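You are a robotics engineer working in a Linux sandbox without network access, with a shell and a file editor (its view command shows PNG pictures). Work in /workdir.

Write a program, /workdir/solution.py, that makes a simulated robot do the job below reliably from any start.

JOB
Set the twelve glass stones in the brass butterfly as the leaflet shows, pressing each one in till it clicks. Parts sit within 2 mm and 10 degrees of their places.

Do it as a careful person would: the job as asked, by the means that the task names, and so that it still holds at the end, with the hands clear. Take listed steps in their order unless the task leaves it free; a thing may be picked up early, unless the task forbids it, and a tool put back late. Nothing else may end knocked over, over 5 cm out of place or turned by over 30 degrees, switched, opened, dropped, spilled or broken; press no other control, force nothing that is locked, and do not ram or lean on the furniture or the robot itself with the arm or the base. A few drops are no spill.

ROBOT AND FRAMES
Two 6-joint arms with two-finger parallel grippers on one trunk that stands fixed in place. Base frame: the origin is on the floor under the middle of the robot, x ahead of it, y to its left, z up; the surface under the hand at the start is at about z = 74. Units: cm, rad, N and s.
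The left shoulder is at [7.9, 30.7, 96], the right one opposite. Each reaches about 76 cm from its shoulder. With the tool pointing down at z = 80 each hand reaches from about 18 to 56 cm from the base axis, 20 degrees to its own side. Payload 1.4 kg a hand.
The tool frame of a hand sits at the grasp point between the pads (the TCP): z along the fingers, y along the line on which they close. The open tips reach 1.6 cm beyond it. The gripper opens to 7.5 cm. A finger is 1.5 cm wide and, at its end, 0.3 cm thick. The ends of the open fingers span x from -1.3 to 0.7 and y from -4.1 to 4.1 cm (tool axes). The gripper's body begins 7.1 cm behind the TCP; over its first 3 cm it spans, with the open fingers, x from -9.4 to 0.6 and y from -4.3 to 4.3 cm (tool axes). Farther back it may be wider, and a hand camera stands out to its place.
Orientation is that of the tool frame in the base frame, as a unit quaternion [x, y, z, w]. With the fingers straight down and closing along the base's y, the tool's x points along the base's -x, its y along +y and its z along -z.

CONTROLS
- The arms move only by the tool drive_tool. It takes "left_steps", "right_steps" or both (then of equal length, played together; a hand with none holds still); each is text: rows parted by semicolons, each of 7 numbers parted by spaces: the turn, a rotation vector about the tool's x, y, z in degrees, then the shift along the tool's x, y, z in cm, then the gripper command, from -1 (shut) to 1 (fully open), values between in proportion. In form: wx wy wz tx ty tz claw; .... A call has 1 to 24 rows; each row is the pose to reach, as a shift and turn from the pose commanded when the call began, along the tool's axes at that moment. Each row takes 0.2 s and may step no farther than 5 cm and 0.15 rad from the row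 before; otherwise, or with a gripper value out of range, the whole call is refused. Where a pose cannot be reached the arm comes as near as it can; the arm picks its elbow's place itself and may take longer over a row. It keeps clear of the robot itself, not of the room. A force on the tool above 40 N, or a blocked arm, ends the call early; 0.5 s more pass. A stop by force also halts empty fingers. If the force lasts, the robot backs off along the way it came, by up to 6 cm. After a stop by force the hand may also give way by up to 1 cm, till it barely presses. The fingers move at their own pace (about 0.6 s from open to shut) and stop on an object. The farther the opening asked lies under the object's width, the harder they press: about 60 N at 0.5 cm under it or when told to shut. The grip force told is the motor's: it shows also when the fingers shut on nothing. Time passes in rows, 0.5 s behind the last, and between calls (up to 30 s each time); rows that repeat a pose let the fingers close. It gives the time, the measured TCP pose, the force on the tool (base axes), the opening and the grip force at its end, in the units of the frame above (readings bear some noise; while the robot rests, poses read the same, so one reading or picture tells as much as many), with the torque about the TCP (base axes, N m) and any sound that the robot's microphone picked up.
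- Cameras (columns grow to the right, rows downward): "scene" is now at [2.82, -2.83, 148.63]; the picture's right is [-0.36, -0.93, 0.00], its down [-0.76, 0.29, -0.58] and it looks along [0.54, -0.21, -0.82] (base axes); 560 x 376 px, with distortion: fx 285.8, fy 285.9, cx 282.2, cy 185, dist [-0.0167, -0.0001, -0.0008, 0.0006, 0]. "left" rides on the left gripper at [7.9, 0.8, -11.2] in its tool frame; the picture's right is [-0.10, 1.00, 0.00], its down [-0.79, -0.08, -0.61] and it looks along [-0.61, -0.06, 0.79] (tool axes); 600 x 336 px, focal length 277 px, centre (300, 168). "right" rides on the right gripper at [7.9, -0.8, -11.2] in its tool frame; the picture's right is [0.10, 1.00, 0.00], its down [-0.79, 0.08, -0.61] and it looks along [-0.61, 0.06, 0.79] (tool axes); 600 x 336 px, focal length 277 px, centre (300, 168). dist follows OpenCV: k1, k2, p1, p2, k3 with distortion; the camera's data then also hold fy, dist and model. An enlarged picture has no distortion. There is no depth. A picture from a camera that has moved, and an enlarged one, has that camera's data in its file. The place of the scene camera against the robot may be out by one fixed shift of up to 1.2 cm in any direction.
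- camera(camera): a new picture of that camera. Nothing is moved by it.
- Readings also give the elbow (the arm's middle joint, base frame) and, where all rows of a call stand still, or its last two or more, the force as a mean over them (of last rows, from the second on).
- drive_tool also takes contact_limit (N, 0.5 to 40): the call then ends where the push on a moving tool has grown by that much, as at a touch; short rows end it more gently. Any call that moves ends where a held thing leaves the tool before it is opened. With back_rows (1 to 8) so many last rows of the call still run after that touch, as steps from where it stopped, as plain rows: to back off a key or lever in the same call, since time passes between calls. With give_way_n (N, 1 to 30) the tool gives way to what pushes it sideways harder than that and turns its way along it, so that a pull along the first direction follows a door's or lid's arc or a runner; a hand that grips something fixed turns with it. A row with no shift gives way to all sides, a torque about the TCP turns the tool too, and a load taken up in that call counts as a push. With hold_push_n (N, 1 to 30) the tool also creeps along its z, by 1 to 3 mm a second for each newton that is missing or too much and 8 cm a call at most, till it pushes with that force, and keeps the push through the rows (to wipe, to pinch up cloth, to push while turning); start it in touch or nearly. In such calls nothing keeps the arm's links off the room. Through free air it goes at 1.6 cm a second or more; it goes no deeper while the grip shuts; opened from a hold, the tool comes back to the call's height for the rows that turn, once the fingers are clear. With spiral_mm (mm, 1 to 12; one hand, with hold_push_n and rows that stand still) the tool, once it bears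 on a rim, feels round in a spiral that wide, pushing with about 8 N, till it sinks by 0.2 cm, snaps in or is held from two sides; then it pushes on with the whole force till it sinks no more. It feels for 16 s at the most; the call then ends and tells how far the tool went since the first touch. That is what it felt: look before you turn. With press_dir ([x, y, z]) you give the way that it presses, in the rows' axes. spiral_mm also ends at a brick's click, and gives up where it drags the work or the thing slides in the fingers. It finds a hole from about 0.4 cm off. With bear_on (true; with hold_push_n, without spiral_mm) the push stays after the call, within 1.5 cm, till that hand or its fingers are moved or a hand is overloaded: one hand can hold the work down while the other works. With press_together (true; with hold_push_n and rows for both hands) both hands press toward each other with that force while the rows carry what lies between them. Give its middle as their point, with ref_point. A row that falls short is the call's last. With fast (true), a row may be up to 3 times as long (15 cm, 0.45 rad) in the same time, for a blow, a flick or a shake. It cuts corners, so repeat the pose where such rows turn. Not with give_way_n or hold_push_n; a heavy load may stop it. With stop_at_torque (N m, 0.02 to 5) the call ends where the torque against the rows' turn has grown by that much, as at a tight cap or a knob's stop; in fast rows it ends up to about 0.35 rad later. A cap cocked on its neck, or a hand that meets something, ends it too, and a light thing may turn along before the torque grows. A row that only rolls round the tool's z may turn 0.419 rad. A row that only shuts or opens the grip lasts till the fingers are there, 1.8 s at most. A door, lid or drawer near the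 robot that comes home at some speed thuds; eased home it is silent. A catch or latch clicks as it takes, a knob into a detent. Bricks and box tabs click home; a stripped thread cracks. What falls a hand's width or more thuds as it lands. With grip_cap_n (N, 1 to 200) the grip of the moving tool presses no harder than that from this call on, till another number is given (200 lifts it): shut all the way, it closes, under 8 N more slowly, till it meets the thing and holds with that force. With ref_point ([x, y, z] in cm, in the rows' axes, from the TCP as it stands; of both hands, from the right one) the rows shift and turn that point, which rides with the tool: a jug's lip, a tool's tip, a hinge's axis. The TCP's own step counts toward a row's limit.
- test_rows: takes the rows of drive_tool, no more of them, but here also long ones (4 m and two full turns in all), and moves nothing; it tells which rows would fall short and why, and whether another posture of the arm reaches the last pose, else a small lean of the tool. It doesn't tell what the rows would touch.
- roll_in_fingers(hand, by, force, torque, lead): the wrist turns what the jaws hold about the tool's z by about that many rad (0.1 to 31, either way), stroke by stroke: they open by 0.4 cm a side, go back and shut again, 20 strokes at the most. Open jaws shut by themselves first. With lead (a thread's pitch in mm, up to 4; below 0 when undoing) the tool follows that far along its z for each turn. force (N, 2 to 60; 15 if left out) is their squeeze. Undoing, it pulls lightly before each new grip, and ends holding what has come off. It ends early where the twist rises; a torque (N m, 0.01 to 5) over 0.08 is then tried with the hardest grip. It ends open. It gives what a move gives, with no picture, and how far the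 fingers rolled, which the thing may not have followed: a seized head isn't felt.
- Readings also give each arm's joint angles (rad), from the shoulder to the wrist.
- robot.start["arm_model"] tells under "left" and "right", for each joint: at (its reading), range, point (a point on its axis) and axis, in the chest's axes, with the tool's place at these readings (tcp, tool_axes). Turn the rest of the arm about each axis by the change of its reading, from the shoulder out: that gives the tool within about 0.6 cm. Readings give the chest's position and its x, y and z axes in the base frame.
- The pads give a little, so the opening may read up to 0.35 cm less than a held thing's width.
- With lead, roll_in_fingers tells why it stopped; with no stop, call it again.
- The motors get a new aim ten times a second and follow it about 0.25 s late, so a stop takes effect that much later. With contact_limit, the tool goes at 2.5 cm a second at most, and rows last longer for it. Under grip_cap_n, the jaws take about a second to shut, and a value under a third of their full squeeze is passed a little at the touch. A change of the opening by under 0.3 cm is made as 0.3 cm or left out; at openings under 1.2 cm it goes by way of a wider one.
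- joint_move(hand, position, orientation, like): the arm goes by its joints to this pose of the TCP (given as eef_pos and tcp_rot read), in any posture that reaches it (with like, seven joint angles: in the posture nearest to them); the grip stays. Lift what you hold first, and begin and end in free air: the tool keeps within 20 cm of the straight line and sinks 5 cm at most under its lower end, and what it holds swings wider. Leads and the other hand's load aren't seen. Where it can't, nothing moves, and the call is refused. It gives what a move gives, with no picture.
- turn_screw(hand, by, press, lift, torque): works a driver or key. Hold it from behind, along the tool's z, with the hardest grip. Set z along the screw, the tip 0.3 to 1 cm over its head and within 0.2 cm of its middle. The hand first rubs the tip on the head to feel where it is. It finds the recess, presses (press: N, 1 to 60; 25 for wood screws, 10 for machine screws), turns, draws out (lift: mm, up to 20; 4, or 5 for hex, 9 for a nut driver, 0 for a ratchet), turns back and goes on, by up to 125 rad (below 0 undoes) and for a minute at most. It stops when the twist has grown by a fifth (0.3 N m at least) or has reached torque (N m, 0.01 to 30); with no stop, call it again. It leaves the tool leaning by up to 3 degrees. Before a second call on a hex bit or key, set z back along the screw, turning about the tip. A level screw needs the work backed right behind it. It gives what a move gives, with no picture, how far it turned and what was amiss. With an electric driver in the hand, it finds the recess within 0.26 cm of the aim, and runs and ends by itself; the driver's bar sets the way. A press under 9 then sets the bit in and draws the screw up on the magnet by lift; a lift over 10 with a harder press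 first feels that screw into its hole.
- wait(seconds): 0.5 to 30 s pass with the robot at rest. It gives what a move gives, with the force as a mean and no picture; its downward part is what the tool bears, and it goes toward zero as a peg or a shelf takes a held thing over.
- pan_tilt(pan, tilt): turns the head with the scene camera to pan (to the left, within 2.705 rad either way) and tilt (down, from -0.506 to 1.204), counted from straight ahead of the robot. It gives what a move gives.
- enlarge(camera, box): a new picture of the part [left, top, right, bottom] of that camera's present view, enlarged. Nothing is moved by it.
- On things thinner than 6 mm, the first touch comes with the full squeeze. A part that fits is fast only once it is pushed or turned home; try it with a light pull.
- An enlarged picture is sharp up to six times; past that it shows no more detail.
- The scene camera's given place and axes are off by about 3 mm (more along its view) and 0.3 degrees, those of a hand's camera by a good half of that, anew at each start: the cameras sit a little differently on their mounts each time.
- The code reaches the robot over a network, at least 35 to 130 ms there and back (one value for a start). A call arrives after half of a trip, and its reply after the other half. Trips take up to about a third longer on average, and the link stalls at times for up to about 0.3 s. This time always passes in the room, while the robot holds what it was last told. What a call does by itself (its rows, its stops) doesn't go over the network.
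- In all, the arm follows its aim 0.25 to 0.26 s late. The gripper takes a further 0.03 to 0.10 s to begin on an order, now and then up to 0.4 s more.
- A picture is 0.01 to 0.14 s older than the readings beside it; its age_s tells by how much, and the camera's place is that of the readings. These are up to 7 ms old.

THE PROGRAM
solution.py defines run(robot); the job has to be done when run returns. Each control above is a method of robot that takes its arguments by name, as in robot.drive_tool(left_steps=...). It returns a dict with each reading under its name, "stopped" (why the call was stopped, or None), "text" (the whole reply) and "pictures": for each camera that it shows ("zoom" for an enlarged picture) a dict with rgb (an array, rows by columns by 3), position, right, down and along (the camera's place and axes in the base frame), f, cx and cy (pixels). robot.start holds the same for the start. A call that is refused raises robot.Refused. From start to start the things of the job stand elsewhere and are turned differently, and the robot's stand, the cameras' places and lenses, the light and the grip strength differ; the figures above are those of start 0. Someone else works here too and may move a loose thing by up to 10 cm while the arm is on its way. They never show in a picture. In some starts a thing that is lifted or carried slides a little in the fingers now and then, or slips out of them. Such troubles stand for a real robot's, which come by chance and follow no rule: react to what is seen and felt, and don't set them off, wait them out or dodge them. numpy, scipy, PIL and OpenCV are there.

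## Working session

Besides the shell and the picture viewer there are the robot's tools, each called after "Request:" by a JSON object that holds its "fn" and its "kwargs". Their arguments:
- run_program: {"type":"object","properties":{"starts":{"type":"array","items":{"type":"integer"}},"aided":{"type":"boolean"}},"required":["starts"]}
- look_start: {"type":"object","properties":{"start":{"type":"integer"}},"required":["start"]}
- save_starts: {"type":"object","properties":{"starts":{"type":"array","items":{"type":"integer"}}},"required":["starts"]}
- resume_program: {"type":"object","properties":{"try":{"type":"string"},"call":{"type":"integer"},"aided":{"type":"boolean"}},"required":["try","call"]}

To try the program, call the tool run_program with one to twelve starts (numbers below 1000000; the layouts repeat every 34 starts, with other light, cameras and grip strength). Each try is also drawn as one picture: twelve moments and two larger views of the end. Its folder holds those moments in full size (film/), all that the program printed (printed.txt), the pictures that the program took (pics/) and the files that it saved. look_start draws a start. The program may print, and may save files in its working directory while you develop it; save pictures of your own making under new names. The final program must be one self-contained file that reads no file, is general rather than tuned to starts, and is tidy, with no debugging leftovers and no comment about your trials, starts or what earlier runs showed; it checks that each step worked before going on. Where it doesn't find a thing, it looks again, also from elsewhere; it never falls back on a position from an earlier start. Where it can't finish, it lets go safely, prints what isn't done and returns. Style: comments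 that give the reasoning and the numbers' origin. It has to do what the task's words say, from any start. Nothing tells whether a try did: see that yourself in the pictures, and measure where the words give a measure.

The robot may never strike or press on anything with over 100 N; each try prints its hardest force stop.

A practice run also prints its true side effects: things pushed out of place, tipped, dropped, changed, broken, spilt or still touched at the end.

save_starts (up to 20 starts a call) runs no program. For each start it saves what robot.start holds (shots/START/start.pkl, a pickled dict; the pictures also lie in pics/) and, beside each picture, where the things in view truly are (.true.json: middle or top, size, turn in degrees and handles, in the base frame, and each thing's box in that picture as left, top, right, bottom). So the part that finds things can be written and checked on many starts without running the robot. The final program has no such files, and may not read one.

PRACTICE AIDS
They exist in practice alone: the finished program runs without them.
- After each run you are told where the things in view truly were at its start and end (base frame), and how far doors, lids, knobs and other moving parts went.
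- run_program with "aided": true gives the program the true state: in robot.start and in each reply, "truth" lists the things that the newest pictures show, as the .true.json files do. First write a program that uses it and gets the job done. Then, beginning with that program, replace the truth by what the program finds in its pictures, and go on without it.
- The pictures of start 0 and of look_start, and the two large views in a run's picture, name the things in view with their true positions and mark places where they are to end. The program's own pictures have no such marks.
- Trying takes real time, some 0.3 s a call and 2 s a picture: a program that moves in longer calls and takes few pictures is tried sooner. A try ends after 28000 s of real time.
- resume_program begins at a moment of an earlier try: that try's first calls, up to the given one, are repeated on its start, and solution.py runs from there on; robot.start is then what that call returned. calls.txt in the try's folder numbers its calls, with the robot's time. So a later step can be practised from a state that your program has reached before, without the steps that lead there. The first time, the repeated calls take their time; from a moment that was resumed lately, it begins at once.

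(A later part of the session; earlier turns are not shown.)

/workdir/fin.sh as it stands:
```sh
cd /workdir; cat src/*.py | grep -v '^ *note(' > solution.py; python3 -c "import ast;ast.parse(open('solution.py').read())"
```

Request:
{"fn": "run_program", "kwargs": {"starts": [119,126,127,128,129,130], "aided": true}}

```text
start 119: the program ran to its end; ended at 1309 s after 882 calls; force stops 0; side effects: none; picture: runs/046_start119/film.png
truly, at the start (base frame, cm): brass butterfly middle [55.9, -7.1, 74.3], turned -95.0 degrees; oval purple stone middle [35.0, -34.6, 74.7], turned -155.0 degrees; long black stone middle [53.3, -14.7, 75.0], turned 139.0 degrees; large round blue stone middle [52.9, 12.8, 74.7], turned 160.0 degrees; large round blue stone middle [60.2, -27.3, 74.7], turned 10.0 degrees; square pink stone middle [46.9, -11.5, 75.0], turned -30.0 degrees; square pink stone middle [40.3, -6.7, 75.5], turned -16.0 degrees; medium round red stone middle [45.9, -7.8, 74.9], turned 37.0 degrees; medium round red stone middle [27.4, -3.3, 74.7], turned -168.0 degrees; six-sided green stone middle [42.4, -2.6, 74.7], turned -147.0 degrees; six-sided green stone middle [56.7, -5.2, 75.0], turned 161.0 degrees; small round white stone middle [27.2, -10.7, 74.7], turned -100.0 degrees; small round white stone middle [36.5, -4.3, 75.5], turned -77.0 degrees; brass candle holder middle [38.7, 22.5, 75.6], turned -90.0 degrees; daisy figure middle [44.7, 22.5, 77.1], turned -90.0 degrees; brass candle holder middle [38.7, 27.8, 75.6], turned -90.0 degrees
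truly, at the end (base frame, cm): brass butterfly middle [54.6, -6.5, 74.3], turned -94.0 degrees; oval purple stone middle [56.8, -6.6, 75.0], turned -94.0 degrees; long black stone middle [51.8, -6.3, 75.0], turned 86.0 degrees; large round blue stone middle [58.1, -1.5, 75.0], turned 108.0 degrees; large round blue stone middle [57.4, -11.9, 75.0], turned 19.0 degrees; square pink stone middle [60.1, -16.2, 75.1], turned -94.0 degrees; square pink stone middle [61.4, 2.4, 75.1], turned -5.0 degrees; medium round red stone middle [57.6, 2.6, 75.0], turned -51.0 degrees; medium round red stone middle [56.3, -15.9, 75.0], turned -94.0 degrees; six-sided green stone middle [50.7, -10.6, 75.0], turned -94.0 degrees; six-sided green stone middle [51.3, -1.8, 75.0], turned 146.0 degrees; small round white stone middle [47.4, -12.8, 75.0], turned -116.0 degrees; small round white stone middle [48.3, 0.8, 75.0], turned -96.0 degrees; pink mailer left front ear middle [31.5, -57.8, 74.1], turned to -0.0 degrees (shut 90.0, open 0.0); pink mailer front wall middle [31.4, -68.0, 74.1], turned to 0.0 degrees (shut 90.0, open 0.0); pink mailer left wall top middle [39.7, -53.0, 74.1], turned to -0.0 degrees (shut 90.0, open 0.0)
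truly, parts that move: pink mailer left front ear turns from 90 (shut) to 0 (open) degrees: -0 at the start, -0 to -0 on the way, -0 at the end; pink mailer front wall turns from 90 (shut) to 0 (open) degrees: 0 at the start, 0 to 0 on the way, 0 at the end; pink mailer left wall top turns from 90 (shut) to 0 (open) degrees: -0 at the start, -0 to -0 on the way, -0 at the end; pink mailer left inner wall turns from 90 (shut) to 0 (open) degrees: -0 at the start, -0 to -0 on the way, -0 at the end; pink mailer left outer wall turns from 90 (shut) to 0 (open) degrees: -0 at the start, -0 to -0 on the way, -0 at the end
.5 rose 0.39 moved 0.04 [2.2, 0.9, -5.9]
  PULL -> 10 True TRUE [43.2  0.  75.1] 1
#744   attempt 0 clicked False stuck True
#750   sight 649 [ 0.01 -0.03  0.21] [ 0.5 -0.2  0. ]
#753    settled 2 [ 0.11 -0.02  0.02] yaw 0.0
#754   THUMB [-0.12 -0.06 -0.18]
#755    press 10 False [-1.4, -1.4, 9.9] [-0.22 -0.05 -0.36]
#756    press 16 False [-1.6, -1.0, 15.1] [-0.33 -0.05 -0.57]
#757    press 22 False [-1.3, 0.0, 19.8] [-0.46 -0.02 -0.76]
#761 == bezel 11 white
#764  found white [ 27.31 -10.56  74.03] tilt 1 score 1.19 rival 0.89 TRUE [ 27.2 -10.7  74.7] 0
#765   grasp cost 0.6 lean -4 q [0.73 0.54 2.08 0.49 0.04 0.36] width 1.4
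#767    settled 0 [ 0.07 -0.11  0.08] yaw 0.2
#768   again [-0.13 -0.19 -0.19] tilt 1 score 1.18 colour 1.00
#775    settled 6 [ 0.04 -0.03  0.02] yaw 0.0
#776   width 1.28 [-0.04  0.02 -0.02]
#778   held [-0.08  0.01 -0.09] rot [-0.  0.  0.] score 1.70
#778   seating cost 0.2 lean -3 q [0.42 0.93 1.28 0.87 0.01 0.09]
#783   held [0. 0. 0.] rot [0. 0. 0.] score 1.42
#783   sight 565 [ 0.26 -0.44 -0.13] [ 0.1  0.  -0.2]
  (offset on purpose)
#783    lead 188 slope 0.20 doubt 0.25
#786   sight 564 [-0.23  0.08 -0.06] [ 0.2 -0.   0. ]
#786    drift [-0.53 -0.37  0.07]
#791    settled 4 [ 0.04 -0.06  0.09] yaw -0.1
#792    worked [-0.26 -0.15  0.12]
#793    press 10 False [4.6, 2.5, 12.2] [ 0.02  0.12 -0.18]
#794    press 16 True [-0.5, -0.2, 17.0] [-0.01  0.12 -0.34]
#795   attempt 0 clicked True stuck False
#802 butterfly 0.71 845 [51.13 -5.58 73.41] -80.07702075616571
#812 off home [-5.05  1.54 -0.  ]
#812  drag by black right cost 2.4
#817   sight 551 [ 0.07  0.09 -0.07] [ 0.3 -0.2 -0.1]
#824    settled 6 [-0.04 -0.06  0.04] yaw -0.0
#826   width 3.81 of 3.84
#827   lag [ 1.77 -0.72 -0.  ] [-0.  -0.  -1.5]
#828   lag [ 1.64 -0.7  -0.  ] [ 1.39 -0.57 -1.5 ]
#829   lag [ 1.02 -0.49 -0.  ] [ 2.77 -1.16 -1.5 ]
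#830   lag [ 0.42 -0.16 -0.  ] [ 3.79 -1.65 -1.5 ]
#830   lag [ 0.42 -0.16 -0.  ] [ 3.79 -1.65 -1.5 ]
#837 butterfly 0.7 838 [54.81 -6.48 73.41] -93.66045652206242
#853   sight 654 [0.42 0.15 0.08] [ 0.2 -0.4  0. ]
#860    settled 6 [-0.01  0.01  0.09] yaw 0.1
#861   THUMB [-0.28 -0.07 -0.05]
#862    press 10 False [1.2, 0.3, 11.5] [-0.33 -0.1  -0.3 ]
#863    press 16 False [0.5, 1.6, 16.7] [-0.39 -0.2  -0.53]
#864    press 22 False [-1.1, 0.1, 22.2] [-0.7  -0.14 -0.8 ]
#872 butterfly 0.7 837 [54.81 -6.48 73.41] -93.66151410772832
#882 off home [-1.37  0.64 -0.  ]
All twelve stones are set.
END done 12 calls 882 real 1416 cpu 129

start 126: the program ran to its end; ended at 1188 s after 826 calls; force stops 0; side effects: none; picture: runs/046_start126/film.png
truly, at the start (base frame, cm): brass butterfly middle [49.8, 0.5, 74.3], turned -89.0 degrees; oval purple stone middle [45.1, -7.9, 75.0], turned -21.0 degrees; long black stone middle [30.6, 8.8, 75.5], turned -54.0 degrees; large round blue stone middle [48.6, 8.3, 75.0], turned -133.0 degrees; large round blue stone middle [24.5, -20.9, 75.2], turned -142.0 degrees; square pink stone middle [41.8, 9.1, 75.0], turned 114.0 degrees; square pink stone middle [46.2, -3.9, 75.3], turned -73.0 degrees; medium round red stone middle [22.5, -7.2, 74.7], turned -174.0 degrees; medium round red stone middle [51.8, -22.4, 74.7], turned -150.0 degrees; six-sided green stone middle [34.0, 17.4, 74.7], turned -76.0 degrees; six-sided green stone middle [42.4, -25.3, 74.7], turned -160.0 degrees; small round white stone middle [50.8, 21.3, 74.7], turned -64.0 degrees; small round white stone middle [47.7, 1.3, 75.4], turned -98.0 degrees; beige bead board middle [31.8, -4.7, 74.4], turned -92.0 degrees; brass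 candle holder middle [33.7, 27.5, 75.6], turned -90.0 degrees; daisy figure middle [39.7, 27.5, 77.1], turned -90.0 degrees
truly, at the end (base frame, cm): brass butterfly middle [48.9, 0.4, 74.3], turned -85.0 degrees; oval purple stone middle [51.1, 0.6, 75.0], turned -85.0 degrees; long black stone middle [46.1, 0.2, 75.0], turned -85.0 degrees; large round blue stone middle [51.7, 5.9, 75.0], turned -131.0 degrees; large round blue stone middle [52.5, -4.5, 75.0], turned 163.0 degrees; square pink stone middle [54.3, 10.2, 75.1], turned -175.0 degrees; square pink stone middle [55.9, -8.3, 75.1], turned -175.0 degrees; medium round red stone middle [52.1, -8.6, 75.0], turned -176.0 degrees; medium round red stone middle [50.5, 9.9, 75.0], turned -109.0 degrees; six-sided green stone middle [44.9, 4.5, 75.0], turned -86.0 degrees; six-sided green stone middle [45.7, -4.3, 75.0], turned -146.0 degrees; small round white stone middle [42.8, -6.9, 75.0], turned -129.0 degrees; small round white stone middle [41.7, 6.7, 75.0], turned -108.0 degrees; pink mailer left front ear middle [26.5, -52.8, 74.1], turned to -0.0 degrees (shut 90.0, open 0.0); pink mailer front wall middle [26.4, -63.0, 74.1], turned to 0.0 degrees (shut 90.0, open 0.0); pink mailer left outer wall middle [34.7, -51.5, 74.1], turned to -0.0 degrees (shut 90.0, open 0.0)
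truly, parts that move: pink mailer front wall turns from 90 (shut) to 0 (open) degrees: 0 at the start, 0 to 0 on the way, 0 at the end; pink mailer left front ear turns from 90 (shut) to 0 (open) degrees: -0 at the start, -0 to -0 on the way, -0 at the end; pink mailer left outer wall turns from 90 (shut) to 0 (open) degrees: -0 at the start, -0 to -0 on the way, -0 at the end; pink mailer left wall top turns from 90 (shut) to 0 (open) degrees: -0 at the start, -0 to -0 on the way, -0 at the end; pink mailer left inner wall turns from 90 (shut) to 0 (open) degrees: -0 at the start, -0 to -0 on the way, -0 at the end
 again [-0.06 -0.04  0.04] tilt 1 score 1.36 colour 1.00
#739    settled 1 [0.04 0.04 0.06] yaw 0.2
#740   width 1.30 [ 0.03 -0.06 -0.05]
#742   held [-0.11  0.01  0.06] rot [1. 1. 4.] score 1.77
#742   seating cost 0.0 lean 17 q [ 0.84  0.97  1.18  0.63 -0.07  0.12]
#747   held [0. 0. 0.] rot [0. 0. 0.] score 1.29
#747   sight 533 [ 0.12 -0.1   0.18] [ 0.3 -0.2 -0.2]
#747    lead 180 slope 0.20 doubt 0.32
#750   sight 482 [0.04 0.03 0.28] [ 0.4 -0.2 -0.1]
#750    drift [0.04 0.03 0.1 ]
#755    settled 4 [0.02 0.03 0.02] yaw 0.2
#756    worked [-0.27 -0.11  0.02]
#757    press 10 False [-2.7, -2.4, 11.6] [-0.46 -0.13 -0.28]
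#758    press 16 False [1.3, 1.3, 18.2] [-0.57 -0.08 -0.41]
#759    press 22 False [-0.9, -0.9, 21.7] [-0.7  -0.27 -0.58]
#762   sight 420 [-0.29 -0.07  0.19] [ 0.1 -0.2  1.2]
#765   sight 452 [-0.16 -0.17  0.41] [ 0.6 -0.2  1. ]
#765   PULL lift 1.5 rose 0.19 moved 0.07 [2.4, 2.1, -5.0]
  PULL -> 10 True TRUE [41.7  6.5 75.1] 1
#766   attempt 0 clicked False stuck True
#772   sight 595 [ 0.   -0.11  0.26] [ 0.4 -0.3  0.2]
#773    settled 0 [ 0.   -0.01 -0.06] yaw 0.1
#774   THUMB [-0.16 -0.14 -0.13]
#775    press 10 False [1.0, 1.6, 10.1] [-0.27 -0.11 -0.29]
#776    press 16 False [-1.4, -1.5, 16.3] [-0.38 -0.17 -0.46]
#777    press 22 False [-0.4, 0.2, 22.5] [-0.47 -0.23 -0.61]
#781 == bezel 11 white
#788  found white [49.7  21.96 73.23] tilt 1 score 1.37 rival 1.05 TRUE [50.8 21.3 74.7] 0
#789   grasp cost 0.0 lean 16 q [-0.2   0.79  1.6   0.44  0.1  -0.42] width 1.4
#791    settled 0 [ 0.1  -0.05  0.03] yaw -0.1
#792   again [-0.    0.05 -0.01] tilt 1 score 1.41 colour 0.94
#793    settled 0 [ 0.12 -0.01  0.02] yaw -0.1
#794   width 1.28 [-0.04  0.01 -0.02]
#796   held [ 0.1  -0.01 -0.03] rot [-0. -0.  0.] score 1.65
#796   seating cost 0.0 lean 17 q [-0.8   1.01  1.1   0.67 -0.04  0.09]
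#801   held [0. 0. 0.] rot [0. 0. 0.] score 1.09
#801   sight 631 [-0.13 -0.34  0.12] [-0.2 -0.2 -0.2]
  (offset on purpose)
#801    lead 186 slope 0.20 doubt 0.29
#804   sight 613 [0.08 0.04 0.26] [-0.2 -0.3  0.1]
#804    drift [-0.22 -0.41  0.14]
#805    settled 0 [ 0.02 -0.01  0.04] yaw 0.2
#806    worked [-0.36  0.1   0.09]
#807    press 10 False [-3.4, 3.7, 10.9] [-0.35  0.35 -0.13]
#808    press 16 True [-2.7, 2.9, 17.5] [-0.37  0.46 -0.38]
#809   attempt 0 clicked True stuck False
#816 butterfly 0.67 794 [47.92  1.01 72.94] -85.41557218302732
#826 off home [-0.83 -0.1  -0.  ]
All twelve stones are set.
END done 12 calls 826 real 1346 cpu 125

start 127: the program ran to its end; ended at 1247 s after 834 calls; force stops 0; side effects: none; picture: runs/046_start127/film.png
truly, at the start (base frame, cm): brass butterfly middle [58.3, -13.8, 74.3], turned 91.0 degrees; oval purple stone middle [44.2, -17.2, 75.5], turned 116.0 degrees; long black stone middle [46.6, 8.9, 74.7], turned 167.0 degrees; large round blue stone middle [32.7, 7.0, 75.1], turned -15.0 degrees; large round blue stone middle [32.7, -13.1, 75.3], turned -102.0 degrees; square pink stone middle [60.4, -12.5, 75.3], turned 25.0 degrees; square pink stone middle [49.0, -18.6, 74.7], turned 26.0 degrees; medium round red stone middle [52.3, 7.1, 74.7], turned 101.0 degrees; medium round red stone middle [55.1, 2.3, 74.7], turned 39.0 degrees; six-sided green stone middle [45.5, 17.0, 74.7], turned 68.0 degrees; six-sided green stone middle [35.0, -27.3, 74.7], turned -161.0 degrees; small round white stone middle [65.5, 1.9, 74.7], turned -77.0 degrees; small round white stone middle [53.9, 11.0, 74.7], turned 117.0 degrees; brass candle holder middle [43.7, 43.4, 75.6], turned -90.0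 degrees; brass candle holder middle [43.7, 38.1, 75.6], turned -90.0 degrees; beige bead board middle [39.4, -5.0, 74.4], turned -91.0 degrees
truly, at the end (base frame, cm): brass butterfly middle [57.8, -14.3, 74.3], turned 92.0 degrees; oval purple stone middle [55.6, -14.4, 75.0], turned 92.0 degrees; long black stone middle [60.6, -14.2, 75.0], turned 91.0 degrees; large round blue stone middle [54.5, -9.2, 75.0], turned -156.0 degrees; large round blue stone middle [54.8, -19.6, 75.0], turned 2.0 degrees; square pink stone middle [51.9, -23.8, 75.1], turned 2.0 degrees; square pink stone middle [51.4, -5.2, 75.1], turned 1.0 degrees; medium round red stone middle [55.2, -5.1, 75.0], turned 91.0 degrees; medium round red stone middle [55.7, -23.7, 75.0], turned 3.0 degrees; six-sided green stone middle [61.3, -9.8, 75.0], turned 31.0 degrees; six-sided green stone middle [61.6, -18.6, 75.0], turned -148.0 degrees; small round white stone middle [64.7, -20.9, 75.0], turned -132.0 degrees; small round white stone middle [64.3, -7.3, 75.0], turned 114.0 degrees; pink mailer left front ear middle [36.5, -52.8, 74.1], turned to -0.0 degrees (shut 90.0, open 0.0); pink mailer front wall middle [36.4, -63.0, 74.1], turned to 0.0 degrees (shut 90.0, open 0.0); pink mailer right front ear middle [36.5, -73.3, 74.1], turned to -0.0 degrees (shut 90.0, open 0.0)
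truly, parts that move: pink mailer left front ear turns from 90 (shut) to 0 (open) degrees: -0 at the start, -0 to -0 on the way, -0 at the end; pink mailer front wall turns from 90 (shut) to 0 (open) degrees: 0 at the start, 0 to 0 on the way, 0 at the end; pink mailer right front ear turns from 90 (shut) to 0 (open) degrees: -0 at the start, -0 to -0 on the way, -0 at the end; pink mailer left inner wall turns from 90 (shut) to 0 (open) degrees: -0 at the start, -0 to -0 on the way, -0 at the end; pink mailer left outer wall turns from 90 (shut) to 0 (open) degrees: -0 at the start, -0 to -0 on the way, -0 at the end; pink mailer left wall top turns from 90 (shut) to 0 (open) degrees: -0 at the start, -0 to -0 on the way, -0 at the end; pink mailer left lid wing turns from 90 (shut) to 0 (open) degrees: 0 at the start, 0 to 0 on the way, 0 at the end
.05 [-5.0, -0.4, -3.5]
  PULL -> 10 True TRUE [ 62.1 -22.4  75. ] 0
#707   attempt 0 clicked False stuck True
#713   sight 463 [-0.02 -0.03  0.07] [-0.1 -0.3 -0. ]
#714    settled 0 [ 0.11 -0.03 -0.01] yaw 0.0
#715   THUMB [-0.11 -0.04 -0.1 ]
#716    press 10 False [-3.7, -1.1, 9.8] [-0.28 -0.09 -0.28]
#717    press 16 False [1.0, 0.7, 18.3] [-0.5  -0.19 -0.43]
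#718    press 22 False [-2.5, 0.3, 23.1] [-0.87 -0.13 -0.76]
#722 == bezel 11 white
#728  found white [52.83 10.9  73.93] tilt 1 score 1.44 rival 1.01 TRUE [53.9 11.  74.7] 0
#729   grasp cost 2.8 lean 52 q [-0.35  0.75  2.02 -0.55 -0.12  0.1 ] width 1.4
#731    settled 0 [0.22 0.06 0.12] yaw 0.2
#732   again [ 0.28 -0.02 -0.11] tilt 1 score 0.96 colour 0.38
#734    settled 1 [-0.01  0.01 -0.06] yaw -0.0
#735   width 1.27 [ 0.01 -0.    0.05]
#737   held [-0.07 -0.02  0.03] rot [-1. -0. -0.] score 0.86
#737   seating cost 1.7 lean 53 q [-0.63  1.23  0.93  0.05  0.06 -0.05]
#742   held [0. 0. 0.] rot [0. 0. 0.] score 0.49
#742   sight 243 [-0.19 -0.15  0.01] [-0.1 -0.3  0.5]
  (offset on purpose)
#742    lead 264 slope 0.20 doubt 0.25
#745   sight 241 [-0.01  0.05  0.11] [-0.1 -0.2 -0. ]
#745    drift [-0.31 -0.4   0.09]
#748    settled 2 [ 0.1  -0.02 -0.06] yaw 0.0
#749    worked [-0.23 -0.07 -0.06]
#750    press 10 False [1.2, -1.7, 11.7] [-0.39  0.07 -0.45]
#751    press 16 True [-1.2, 1.9, 18.2] [-0.58  0.28 -0.94]
#752   attempt 0 clicked True stuck False
#762 butterfly 0.63 721 [ 54.36 -16.13  73.73] 92.39453644481763
#772 off home [-3.28 -2.08 -0.  ]
#772  drag by blue right cost 2.6
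#776   sight 721 [-0.01 -0.   -0.04] [-0.1 -0.1  0.1]
#782    settled 5 [ 0.13 -0.03 -0.02] yaw 0.0
#784   width 3.17 of 3.19
#785   lag [ 2.47  1.43 -0.  ] [-0.  -0.  -1.5]
#786   lag [ 1.59  1.06 -0.  ] [ 1.3   0.75 -1.5 ]
#787   lag [ 0.47  0.44 -0.  ] [ 2.55  1.58 -1.5 ]
#787   lag [ 0.47  0.44 -0.  ] [ 2.55  1.58 -1.5 ]
#787   lag [ 0.47  0.44 -0.  ] [ 2.55  1.58 -1.5 ]
#795 butterfly 0.63 700 [ 57.08 -14.62  73.73] 91.84283335838883
#810   sight 809 [ 0.01 -0.02 -0.03] [-0.1 -0.2  0.1]
#811    settled 0 [ 0.09 -0.03 -0.06] yaw -0.0
#812   THUMB [-0.11 -0.02  0.01]
#813    press 10 False [-3.0, -1.2, 11.7] [-0.2  -0.06 -0.13]
#814    press 16 False [-0.9, 0.1, 17.8] [-0.31 -0.15 -0.21]
#815    press 22 False [-1.4, -0.2, 23.0] [-0.69 -0.23 -0.46]
#824 butterfly 0.63 702 [ 57.08 -14.62  73.73] 91.84351345120864
#834 off home [-0.56 -0.57 -0.  ]
All twelve stones are set.
END done 12 calls 834 real 1363 cpu 121

start 128: the program ran to its end; ended at 1342 s after 899 calls; force stops 0; side effects: none; picture: runs/046_start128/film.png
truly, at the start (base frame, cm): brass butterfly middle [64.0, 2.2, 74.3], turned 91.0 degrees; oval purple stone middle [33.8, 4.2, 75.5], turned -113.0 degrees; long black stone middle [32.9, 27.6, 74.7], turned -14.0 degrees; large round blue stone middle [50.6, 24.7, 74.7], turned 45.0 degrees; large round blue stone middle [56.3, -16.5, 74.7], turned 131.0 degrees; square pink stone middle [49.7, 12.1, 74.7], turned 51.0 degrees; square pink stone middle [52.2, -9.7, 74.7], turned -167.0 degrees; medium round red stone middle [50.8, 3.6, 74.7], turned -111.0 degrees; medium round red stone middle [45.6, -6.0, 75.1], turned -122.0 degrees; six-sided green stone middle [42.2, -25.5, 74.7], turned 81.0 degrees; six-sided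 green stone middle [49.9, -20.0, 74.7], turned 21.0 degrees; small round white stone middle [68.2, 18.2, 74.7], turned 32.0 degrees; small round white stone middle [61.5, -2.8, 75.2], turned 67.0 degrees; beige bead board middle [39.0, 2.4, 74.4], turned -93.0 degrees; brass candle holder middle [43.7, 32.5, 75.6], turned -90.0 degrees; bracelet box middle [49.7, -29.5, 74.9], turned -4.0 degrees
truly, at the end (base frame, cm): brass butterfly middle [62.6, 3.0, 74.3], turned 96.0 degrees; oval purple stone middle [60.4, 2.8, 75.0], turned -85.0 degrees; long black stone middle [65.4, 3.3, 75.0], turned -85.0 degrees; large round blue stone middle [58.9, 7.9, 75.0], turned 27.0 degrees; large round blue stone middle [59.9, -2.5, 75.0], turned 163.0 degrees; square pink stone middle [55.5, 11.6, 75.1], turned 95.0 degrees; square pink stone middle [57.4, -6.9, 75.1], turned -174.0 degrees; medium round red stone middle [59.3, 12.0, 75.0], turned -107.0 degrees; medium round red stone middle [61.1, -6.5, 75.0], turned -84.0 degrees; six-sided green stone middle [65.7, 7.7, 75.0], turned 96.0 degrees; six-sided green stone middle [66.6, -1.0, 75.0], turned 36.0 degrees; small round white stone middle [68.6, 10.4, 75.0], turned 28.0 degrees; small round white stone middle [69.9, -3.1, 75.0], turned 75.0 degrees; pink mailer front wall middle [36.4, -58.0, 74.1], turned to 0.0 degrees (shut 90.0, open 0.0); pink mailer left front ear middle [36.5, -47.8, 74.1], turned to -0.0 degrees (shut 90.0, open 0.0); pink mailer right front ear middle [36.5, -68.3, 74.1], turned to -0.0 degrees (shut 90.0, open 0.0)
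truly, parts that move: pink mailer front wall turns from 90 (shut) to 0 (open) degrees: 0 at the start, 0 to 0 on the way, 0 at the end; pink mailer left front ear turns from 90 (shut) to 0 (open) degrees: -0 at the start, -0 to -0 on the way, -0 at the end; pink mailer right front ear turns from 90 (shut) to 0 (open) degrees: -0 at the start, -0 to -0 on the way, -0 at the end; pink mailer left inner wall turns from 90 (shut) to 0 (open) degrees: -0 at the start, -0 to -0 on the way, -0 at the end; pink mailer left wall top turns from 90 (shut) to 0 (open) degrees: -0 at the start, -0 to -0 on the way, -0 at the end
ight 487 [-0.35 -0.28  0.15] [-0.1 -0.4 -1.7]
#769   PULL lift 1.5 rose 0.21 moved 0.09 [0.7, 0.5, -5.6]
  PULL -> 10 True TRUE [61.2 -7.4 75.1] 1
#770   attempt 0 clicked False stuck True
#776   sight 565 [ 0.01 -0.05  0.06] [ 0.1 -0.2 -0. ]
#778    settled 1 [0.13 0.04 0.04] yaw 0.0
#779   THUMB [-0.26 -0.17 -0.24]
#780    press 10 False [-1.6, -1.5, 9.9] [-0.36 -0.25 -0.44]
#781    press 16 False [-2.7, -0.7, 17.5] [-0.59 -0.36 -0.71]
#782    press 22 False [0.8, 0.1, 21.9] [-0.91 -0.42 -1.06]
#786 == bezel 11 white
#793  found white [68.38 18.23 74.13] tilt 0 score 1.18 rival 0.73 TRUE [68.2 18.2 74.7] 0
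#794   grasp cost 1.0 lean 44 q [-0.23  1.15  1.07  0.15  0.15 -0.16] width 1.4
#796    settled 0 [ 0.1  -0.09 -0.11] yaw -0.2
#797   again [-0.01  0.04  0.07] tilt 1 score 1.00 colour 0.86
#800    settled 2 [ 0.02  0.01 -0.02] yaw 0.1
#801   width 1.26 [-0.16  0.04 -0.12]
#803   held [-0.11 -0.01  0.  ] rot [0. 1. 0.] score 1.12
#803   seating cost 0.6 lean 45 q [-0.44  1.01  1.29  0.05  0.13 -0.13]
#808   held [0. 0. 0.] rot [0. 0. 0.] score 0.69
#808   sight 373 [-0.13 -0.31  0.06] [-0.2 -0.1 -0. ]
  (offset on purpose)
#808    lead 268 slope 0.20 doubt 0.25
#811   sight 362 [-0.    0.04  0.13] [-0.1 -0.2  0.1]
#811    drift [-0.3  -0.41  0.07]
#812    settled 0 [ 0.06 -0.03 -0.04] yaw 0.2
#813    worked [-0.24 -0.01  0.01]
#814    press 10 True [0.6, -1.0, 13.1] [-0.3   0.17 -0.42]
#815   attempt 0 clicked True stuck False
#825 butterfly 0.58 777 [55.21  0.11 73.72] 85.53309803236658
#835 off home [-8.95 -2.27  0.  ]
#835  drag by pink right cost 3.7
#840   sight 701 [-0.05  0.02 -0.09] [-0.1  0.   0. ]
#843    settled 2 [ 0.03 -0.03  0.06] yaw 0.2
#845   width 2.21 of 2.24
#847   lag [1.98 0.17 0.  ] [-0.  -0.  -1.5]
#848   lag [ 1.85  0.17 -0.  ] [ 1.49  0.13 -1.5 ]
#849   lag [ 0.84 -0.05 -0.  ] [ 2.99  0.27 -1.5 ]
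#850   lag [ 0.37 -0.14 -0.  ] [ 3.83  0.22 -1.5 ]
#850   lag [ 0.37 -0.14 -0.  ] [ 3.83  0.22 -1.5 ]
#857 butterfly 0.56 731 [62.74  3.23 73.72] 95.66832722390858
#873   sight 682 [-0.   -0.03 -0.03] [-0.1 -0.1 -0.1]
#877    settled 3 [-0.06  0.02 -0.02] yaw -0.0
#878   THUMB [-0.24 -0.07 -0.07]
#879    press 10 False [-0.3, 0.5, 10.8] [-0.39 -0.1  -0.3 ]
#880    press 16 False [-2.2, -0.5, 16.7] [-0.64 -0.1  -0.53]
#881    press 22 False [0.9, 1.4, 23.5] [-0.9  -0.26 -0.86]
#889 butterfly 0.56 733 [62.74  3.23 73.72] 95.663697011661
#899 off home [-1.42  0.85  0.  ]
All twelve stones are set.
END done 12 calls 899 real 1459 cpu 121

start 129: the program ran to its end; ended at 1325 s after 889 calls; force stops 0; side effects: none; picture: runs/046_start129/film.png
truly, at the start (base frame, cm): brass butterfly middle [58.1, 4.8, 74.3], turned -84.0 degrees; oval purple stone middle [36.3, 4.3, 75.5], turned 155.0 degrees; long black stone middle [47.9, -1.5, 74.7], turned 164.0 degrees; large round blue stone middle [31.9, -8.7, 74.7], turned -131.0 degrees; large round blue stone middle [46.1, 25.3, 74.7], turned -22.0 degrees; square pink stone middle [53.8, -12.4, 74.7], turned -159.0 degrees; square pink stone middle [36.0, 24.8, 74.7], turned 107.0 degrees; medium round red stone middle [59.5, 19.7, 74.7], turned 76.0 degrees; medium round red stone middle [31.0, 10.0, 74.7], turned -165.0 degrees; six-sided green stone middle [47.2, 2.0, 74.7], turned -32.0 degrees; six-sided green stone middle [60.7, -16.2, 74.7], turned -98.0 degrees; small round white stone middle [63.7, -6.1, 75.0], turned -66.0 degrees; small round white stone middle [37.1, -11.5, 75.5], turned 7.0 degrees; beige bead board middle [39.7, 2.0, 74.4], turned -90.0 degrees; brass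 candle holder middle [43.7, 32.5, 75.6], turned -90.0 degrees; daisy figure middle [49.7, 32.5, 77.1], turned -90.0 degrees
truly, at the end (base frame, cm): brass butterfly middle [55.8, 6.3, 74.3], turned -93.0 degrees; oval purple stone middle [58.0, 6.1, 75.0], turned -94.0 degrees; long black stone middle [53.0, 6.4, 75.0], turned -93.0 degrees; large round blue stone middle [58.7, 0.9, 75.0], turned -138.0 degrees; large round blue stone middle [59.3, 11.3, 75.0], turned -49.0 degrees; square pink stone middle [62.5, 15.2, 75.1], turned -94.0 degrees; square pink stone middle [61.4, -3.4, 75.1], turned 178.0 degrees; medium round red stone middle [58.7, 15.4, 75.0], turned -140.0 degrees; medium round red stone middle [57.6, -3.2, 75.0], turned -138.0 degrees; six-sided green stone middle [52.4, 10.8, 75.0], turned -93.0 degrees; six-sided green stone middle [51.9, 2.1, 75.0], turned -93.0 degrees; small round white stone middle [49.5, 13.4, 75.0], turned -28.0 degrees; small round white stone middle [48.7, -0.2, 75.0], turned -3.0 degrees; pink mailer front wall middle [36.4, -58.0, 74.1], turned to 0.0 degrees (shut 90.0, open 0.0); pink mailer left front ear middle [36.5, -47.8, 74.1], turned to -0.0 degrees (shut 90.0, open 0.0); pink mailer right front ear middle [36.5, -68.3, 74.1], turned to -0.0 degrees (shut 90.0, open 0.0)
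truly, parts that move: pink mailer left front ear turns from 90 (shut) to 0 (open) degrees: -0 at the start, -0 to -0 on the way, -0 at the end; pink mailer front wall turns from 90 (shut) to 0 (open) degrees: 0 at the start, 0 to 0 on the way, 0 at the end; pink mailer right front ear turns from 90 (shut) to 0 (open) degrees: -0 at the start, -0 to -0 on the way, -0 at the end; pink mailer left inner wall turns from 90 (shut) to 0 (open) degrees: -0 at the start, -0 to -0 on the way, -0 at the end; pink mailer left wall top turns from 90 (shut) to 0 (open) degrees: -0 at the start, -0 to -0 on the way, -0 at the end; pink mailer left outer wall turns from 90 (shut) to 0 (open) degrees: -0 at the start, -0 to -0 on the way, -0 at the end
th 1.4
#796    settled 1 [ 0.18 -0.01  0.28] yaw -0.2
#797   again [ 0.11  0.25 -0.14] tilt 2 score 0.94 colour 0.68
#801    settled 3 [-0.12 -0.02 -0.04] yaw 0.0
#802   width 1.27 [0.11 0.05 0.05]
#804   held [0.11 0.01 0.12] rot [-0.  0. -0.] score 1.24
#804   seating cost 0.5 lean 42 q [ 0.76  1.09  1.1   0.23  0.11 -0.12]
#809   held [0. 0. 0.] rot [0. 0. 0.] score 0.70
#809   sight 504 [-0.05 -0.    0.16] [ 0.2 -0.3  0.1]
#809    lead 177 slope 0.20 doubt 0.45
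#812   sight 317 [0.08 0.03 0.29] [ 0.3 -0.4 -0.1]
#812    drift [0.08 0.03 0.14]
#817    settled 4 [-0.23  0.14 -0.2 ] yaw 0.3
#818    worked [ 0.09 -0.21  0.06]
#819    press 10 False [-3.6, -2.7, 13.2] [-0.26 -0.16 -0.25]
#820    press 16 False [0.5, 0.8, 17.1] [-0.31 -0.53 -0.6 ]
#821    press 22 False [-2.0, -0.1, 22.7] [-0.55 -0.75 -0.97]
#824   sight 465 [ 0.09 -0.14  0.16] [ 0.1 -0.2 -0.3]
#827   sight 474 [-0.25 -0.29  0.34] [ 0.2 -0.3  1.8]
#827   PULL lift 1.5 rose 0.21 moved 0.07 [4.1, 3.6, -4.0]
  PULL -> 10 True TRUE [49.4 13.3 75. ] 1
#828   attempt 0 clicked False stuck True
#834   sight 503 [0.09 0.03 0.23] [ 0.3 -0.3 -0.4]
#836    settled 1 [ 0.07 -0.03 -0.01] yaw -0.0
#837   THUMB [-0.22 -0.23 -0.2 ]
#838    press 10 False [-0.7, -0.8, 12.3] [-0.34 -0.38 -0.42]
#839    press 16 False [0.1, 0.6, 17.1] [-0.5  -0.59 -0.73]
#840    press 22 False [1.4, 1.0, 24.0] [-0.88 -0.68 -1.12]
#844 == bezel 11 white
#847  found white [ 35.52 -11.34  74.99] tilt 1 score 1.33 rival 0.87 TRUE [ 37.1 -11.5  75.5] 0
#848   grasp cost 0.0 lean 20 q [ 0.52  0.49  2.13  0.19  0.09 -0.21] width 1.4
#850    settled 0 [ 0.14 -0.07  0.15] yaw -0.2
#851   again [-0.08  0.21 -0.02] tilt 1 score 1.21 colour 0.91
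#854    settled 2 [ 0.07 -0.02  0.03] yaw 0.3
#855   width 1.27 [-0.06 -0.02 -0.03]
#857   held [-0.04  0.01  0.14] rot [-0.  0.  0.] score 1.51
#857   seating cost 0.0 lean 22 q [ 0.61  0.96  1.22  0.58 -0.01  0.06]
#862   held [0. 0. 0.] rot [0. 0. 0.] score 1.29
#862   sight 687 [-0.2   0.05  0.02] [-0.1 -0.2  0.2]
  (offset on purpose)
#862    lead 187 slope 0.20 doubt 0.35
#865   sight 720 [0.03 0.05 0.11] [ 0.1 -0.2 -0. ]
#865    drift [-0.27 -0.4   0.09]
#869    settled 3 [0.04 0.04 0.07] yaw 0.0
#870    worked [-0.38 -0.38  0.04]
#871    press 10 True [2.9, 1.5, 11.3] [-0.2  -0.06 -0.21]
#872   attempt 0 clicked True stuck False
#879 butterfly 0.69 810 [54.31  6.67 73.72] -93.45567704972905
#889 off home [-2.29  1.5   0.  ]
All twelve stones are set.
END done 12 calls 889 real 1501 cpu 143

start 130: the program ran to its end; ended at 975 s after 698 calls; force stops 0; side effects: none; picture: runs/046_start130/film.png
truly, at the start (base frame, cm): brass butterfly middle [55.0, -17.9, 74.3], turned -78.0 degrees; oval purple stone middle [29.4, -36.0, 74.7], turned 34.0 degrees; long black stone middle [31.7, 17.8, 74.7], turned 15.0 degrees; large round blue stone middle [50.7, -18.1, 75.4], turned -81.0 degrees; large round blue stone middle [40.2, -5.5, 75.5], turned -95.0 degrees; square pink stone middle [59.4, 13.0, 74.7], turned 20.0 degrees; square pink stone middle [28.9, -18.8, 75.5], turned 125.0 degrees; medium round red stone middle [56.3, 3.6, 74.7], turned -126.0 degrees; medium round red stone middle [50.4, 0.7, 74.7], turned -106.0 degrees; six-sided green stone middle [27.0, 18.4, 74.7], turned 159.0 degrees; six-sided green stone middle [53.9, -12.7, 75.0], turned -18.0 degrees; small round white stone middle [41.3, -29.4, 74.7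], turned -17.0 degrees; small round white stone middle [39.4, 15.4, 74.7], turned -41.0 degrees; brass candle holder middle [38.7, 38.4, 75.6], turned -90.0 degrees; ladybird figure middle [44.7, 38.4, 77.4], turned -90.0 degrees; beige bead board middle [34.7, -8.0, 74.4], turned -90.0 degrees
truly, at the end (base frame, cm): brass butterfly middle [53.2, -17.7, 74.3], turned -74.0 degrees; oval purple stone middle [55.3, -17.1, 75.0], turned 106.0 degrees; long black stone middle [50.5, -18.5, 75.0], turned -75.0 degrees; large round blue stone middle [54.8, -11.8, 75.0], turned -74.0 degrees; large round blue stone middle [57.7, -21.8, 75.0], turned -119.0 degrees; square pink stone middle [56.5, -7.0, 75.1], turned -75.0 degrees; square pink stone middle [61.7, -24.9, 75.1], turned 16.0 degrees; medium round red stone middle [58.1, -25.9, 75.0], turned 174.0 degrees; medium round red stone middle [52.9, -8.1, 75.0], turned -120.0 degrees; six-sided green stone middle [50.9, -22.9, 75.0], turned 46.0 degrees; six-sided green stone middle [48.5, -14.5, 75.0], turned -14.0 degrees; small round white stone middle [44.8, -13.0, 75.0], turned 16.0 degrees; small round white stone middle [48.6, -26.1, 75.0], turned -96.0 degrees; pink mailer left front ear middle [31.5, -57.8, 74.1], turned to -0.0 degrees (shut 90.0, open 0.0); pink mailer front wall middle [31.4, -68.0, 74.1], turned to 0.0 degrees (shut 90.0, open 0.0); pink mailer left wall top middle [39.7, -53.0, 74.1], turned to -0.0 degrees (shut 90.0, open 0.0)
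truly, parts that move: pink mailer left wall top turns from 90 (shut) to 0 (open) degrees: -0 at the start, -0 to -0 on the way, -0 at the end; pink mailer left outer wall turns from 90 (shut) to 0 (open) degrees: -0 at the start, -0 to -0 on the way, -0 at the end; pink mailer left inner wall turns from 90 (shut) to 0 (open) degrees: -0 at the start, -0 to -0 on the way, -0 at the end; pink mailer left front ear turns from 90 (shut) to 0 (open) degrees: -0 at the start, -0 to -0 on the way, -0 at the end; pink mailer front wall turns from 90 (shut) to 0 (open) degrees: 0 at the start, 0 to 0 on the way, 0 at the end
idth 1.4
#607    settled 0 [0.2  0.09 0.13] yaw 0.3
#608   again [-0.01 -0.08 -0.06] tilt 1 score 1.25 colour 0.82
#612    settled 3 [0.12 0.01 0.05] yaw -0.0
#613   width 1.29 [-0.12  0.02 -0.06]
#615   held [-0.06  0.01  0.1 ] rot [1. 1. 1.] score 1.28
#615   seating cost 0.0 lean 18 q [ 0.41  0.67  1.76  0.38  0.04 -0.12]
#619   held [0. 0. 0.] rot [0. 0. 0.] score 1.12
#619   sight 746 [-0.05  0.13  0.04] [ 0.2 -0.1 -0.4]
#619    lead 172 slope 0.20 doubt 0.29
#622   sight 701 [0.05 0.   0.12] [ 0.  -0.2 -0.1]
#622    drift [0.05 0.   0.08]
#627    settled 4 [ 0.1  -0.05  0.06] yaw -0.0
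#628    worked [ 0.03 -0.13  0.02]
#629    press 10 False [2.3, 0.7, 13.5] [-0.08 -0.14 -0.13]
#630    press 16 False [-0.2, 0.2, 16.0] [-0.24 -0.23 -0.32]
#631    press 22 False [0.4, -0.4, 22.6] [-0.49 -0.19 -0.45]
#634   sight 650 [-0.06 -0.02  0.06] [ 0.2 -0.   0. ]
#637   sight 640 [-0.41 -0.16  0.28] [0.4 0.1 1.3]
#637   PULL lift 1.5 rose 0.24 moved 0.03 [2.8, -0.3, -6.2]
  PULL -> 10 True TRUE [ 44.8 -13.   75.1] 0
#638   attempt 0 clicked False stuck True
#644   sight 734 [ 0.01 -0.03  0.11] [ 0.2 -0.1 -0. ]
#645    settled 0 [ 0.13 -0.04  0.05] yaw -0.0
#646   THUMB [-0.07 -0.12 -0.11]
#647    press 10 False [0.3, -0.2, 11.8] [-0.24 -0.05 -0.2 ]
#648    press 16 False [1.5, 1.5, 18.9] [-0.26 -0.13 -0.32]
#649    press 22 False [0.2, -0.4, 22.9] [-0.42 -0.2  -0.47]
#653 == bezel 11 white
#656  found white [38.62 15.48 74.02] tilt 1 score 1.15 rival 0.79 TRUE [39.4 15.4 74.7] 0
#657   grasp cost 0.2 lean 28 q [ 0.93  1.06  1.11  0.46  0.07 -0.17] width 1.4
#659    settled 0 [ 0.02 -0.13 -0.02] yaw 0.0
#660   again [ 0.21 -0.13 -0.06] tilt 1 score 1.10 colour 0.90
#665    settled 4 [ 0.08 -0.   -0.03] yaw -0.2
#666   width 1.26 [-0.   -0.1   0.03]
#668   held [ 0.03 -0.   -0.03] rot [ 0. -0.  0.] score 1.20
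#668   seating cost 0.1 lean 28 q [ 0.09  0.57  1.99  0.07  0.01 -0.05]
#673   held [0. 0. 0.] rot [0. 0. 0.] score 0.65
#673   sight 713 [-0.08 -0.15  0.06] [ 0.1 -0.1 -0.3]
  (offset on purpose)
#673    lead 191 slope 0.20 doubt 0.41
#676   sight 723 [0.03 0.02 0.17] [ 0.2 -0.2 -0. ]
#676    drift [-0.27 -0.43  0.11]
#678    settled 1 [0.01 0.02 0.05] yaw -0.3
#679    worked [-0.46 -0.19  0.07]
#680    press 10 True [2.0, 0.2, 14.7] [-0.31 -0.02 -0.14]
#681   attempt 0 clicked True stuck False
#688 butterfly 0.66 802 [ 52.31 -17.71  73.4 ] -73.66767426373683
#698 off home [-1.83  0.24  0.  ]
All twelve stones are set.
END done 12 calls 698 real 1115 cpu 103
```

```bash
cd /workdir; grep -a -h 'PULL lift' runs/046*/printed.txt | awk '{print $8, $6}' | sort -n | awk '{printf "%s(%s) ", $1,$2}'; echo; for s in 119 126 127 128 129 130; do echo "## $s: $(grep -a 'afresh\|>>\|brass' runs/046_start$s/printed.txt | cut -c1-90 | tr -s ' ' | tr '\n' ';')"; done; sh fin.sh; awk 'length>120{print FILENAME": "FNR": "length}' solution.py; grep -n 'note(\|trial\|start [0-9]' solution.py; python3 -m pyflakes solution.py 2>&1 | head; wc solution.py
```

```text
0.00(0.14) 0.02(0.28) 0.02(0.32) 0.03(0.15) 0.03(0.23) 0.03(0.24) 0.03(0.26) 0.03(0.29) 0.03(0.31) 0.03(0.33) 0.03(0.50) 0.04(0.25) 0.04(0.28) 0.04(0.32) 0.04(0.39) 0.05(0.07) 0.05(0.17) 0.05(0.18) 0.05(0.20) 0.05(0.21) 0.05(0.22) 0.05(0.36) 0.06(0.29) 0.06(0.37) 0.07(0.07) 0.07(0.19) 0.07(0.21) 0.07(0.24) 0.08(0.15) 0.08(0.15) 0.08(0.33) 0.09(0.21) 0.46(0.51) 0.69(0.90) 0.73(0.79) 0.77(0.87) 0.78(0.95) 0.79(0.87) 0.82(0.89) 0.84(0.91) 0.85(0.90) 0.85(0.93) 0.86(0.91) 0.86(0.96) 0.87(0.90) 0.89(0.99) 0.91(0.92) 0.97(1.03) 1.01(1.09) 1.02(1.05) 1.02(1.08) 1.08(1.10) 1.12(1.13) 1.17(1.21) 1.26(1.33) 1.36(1.39) 
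## 119: 
## 126: Looking afresh: the blue stone does not click in.;Looking afresh: the white stone is not where it was seen.;
## 127: 
## 128: 
## 129:  >> 170 ['heard: pop']; >> 388 ['heard: pop'];
## 130:  >> 332 ['heard: pop'];
python3.13: No module named pyflakes
  1951  14073 105554 solution.py
```

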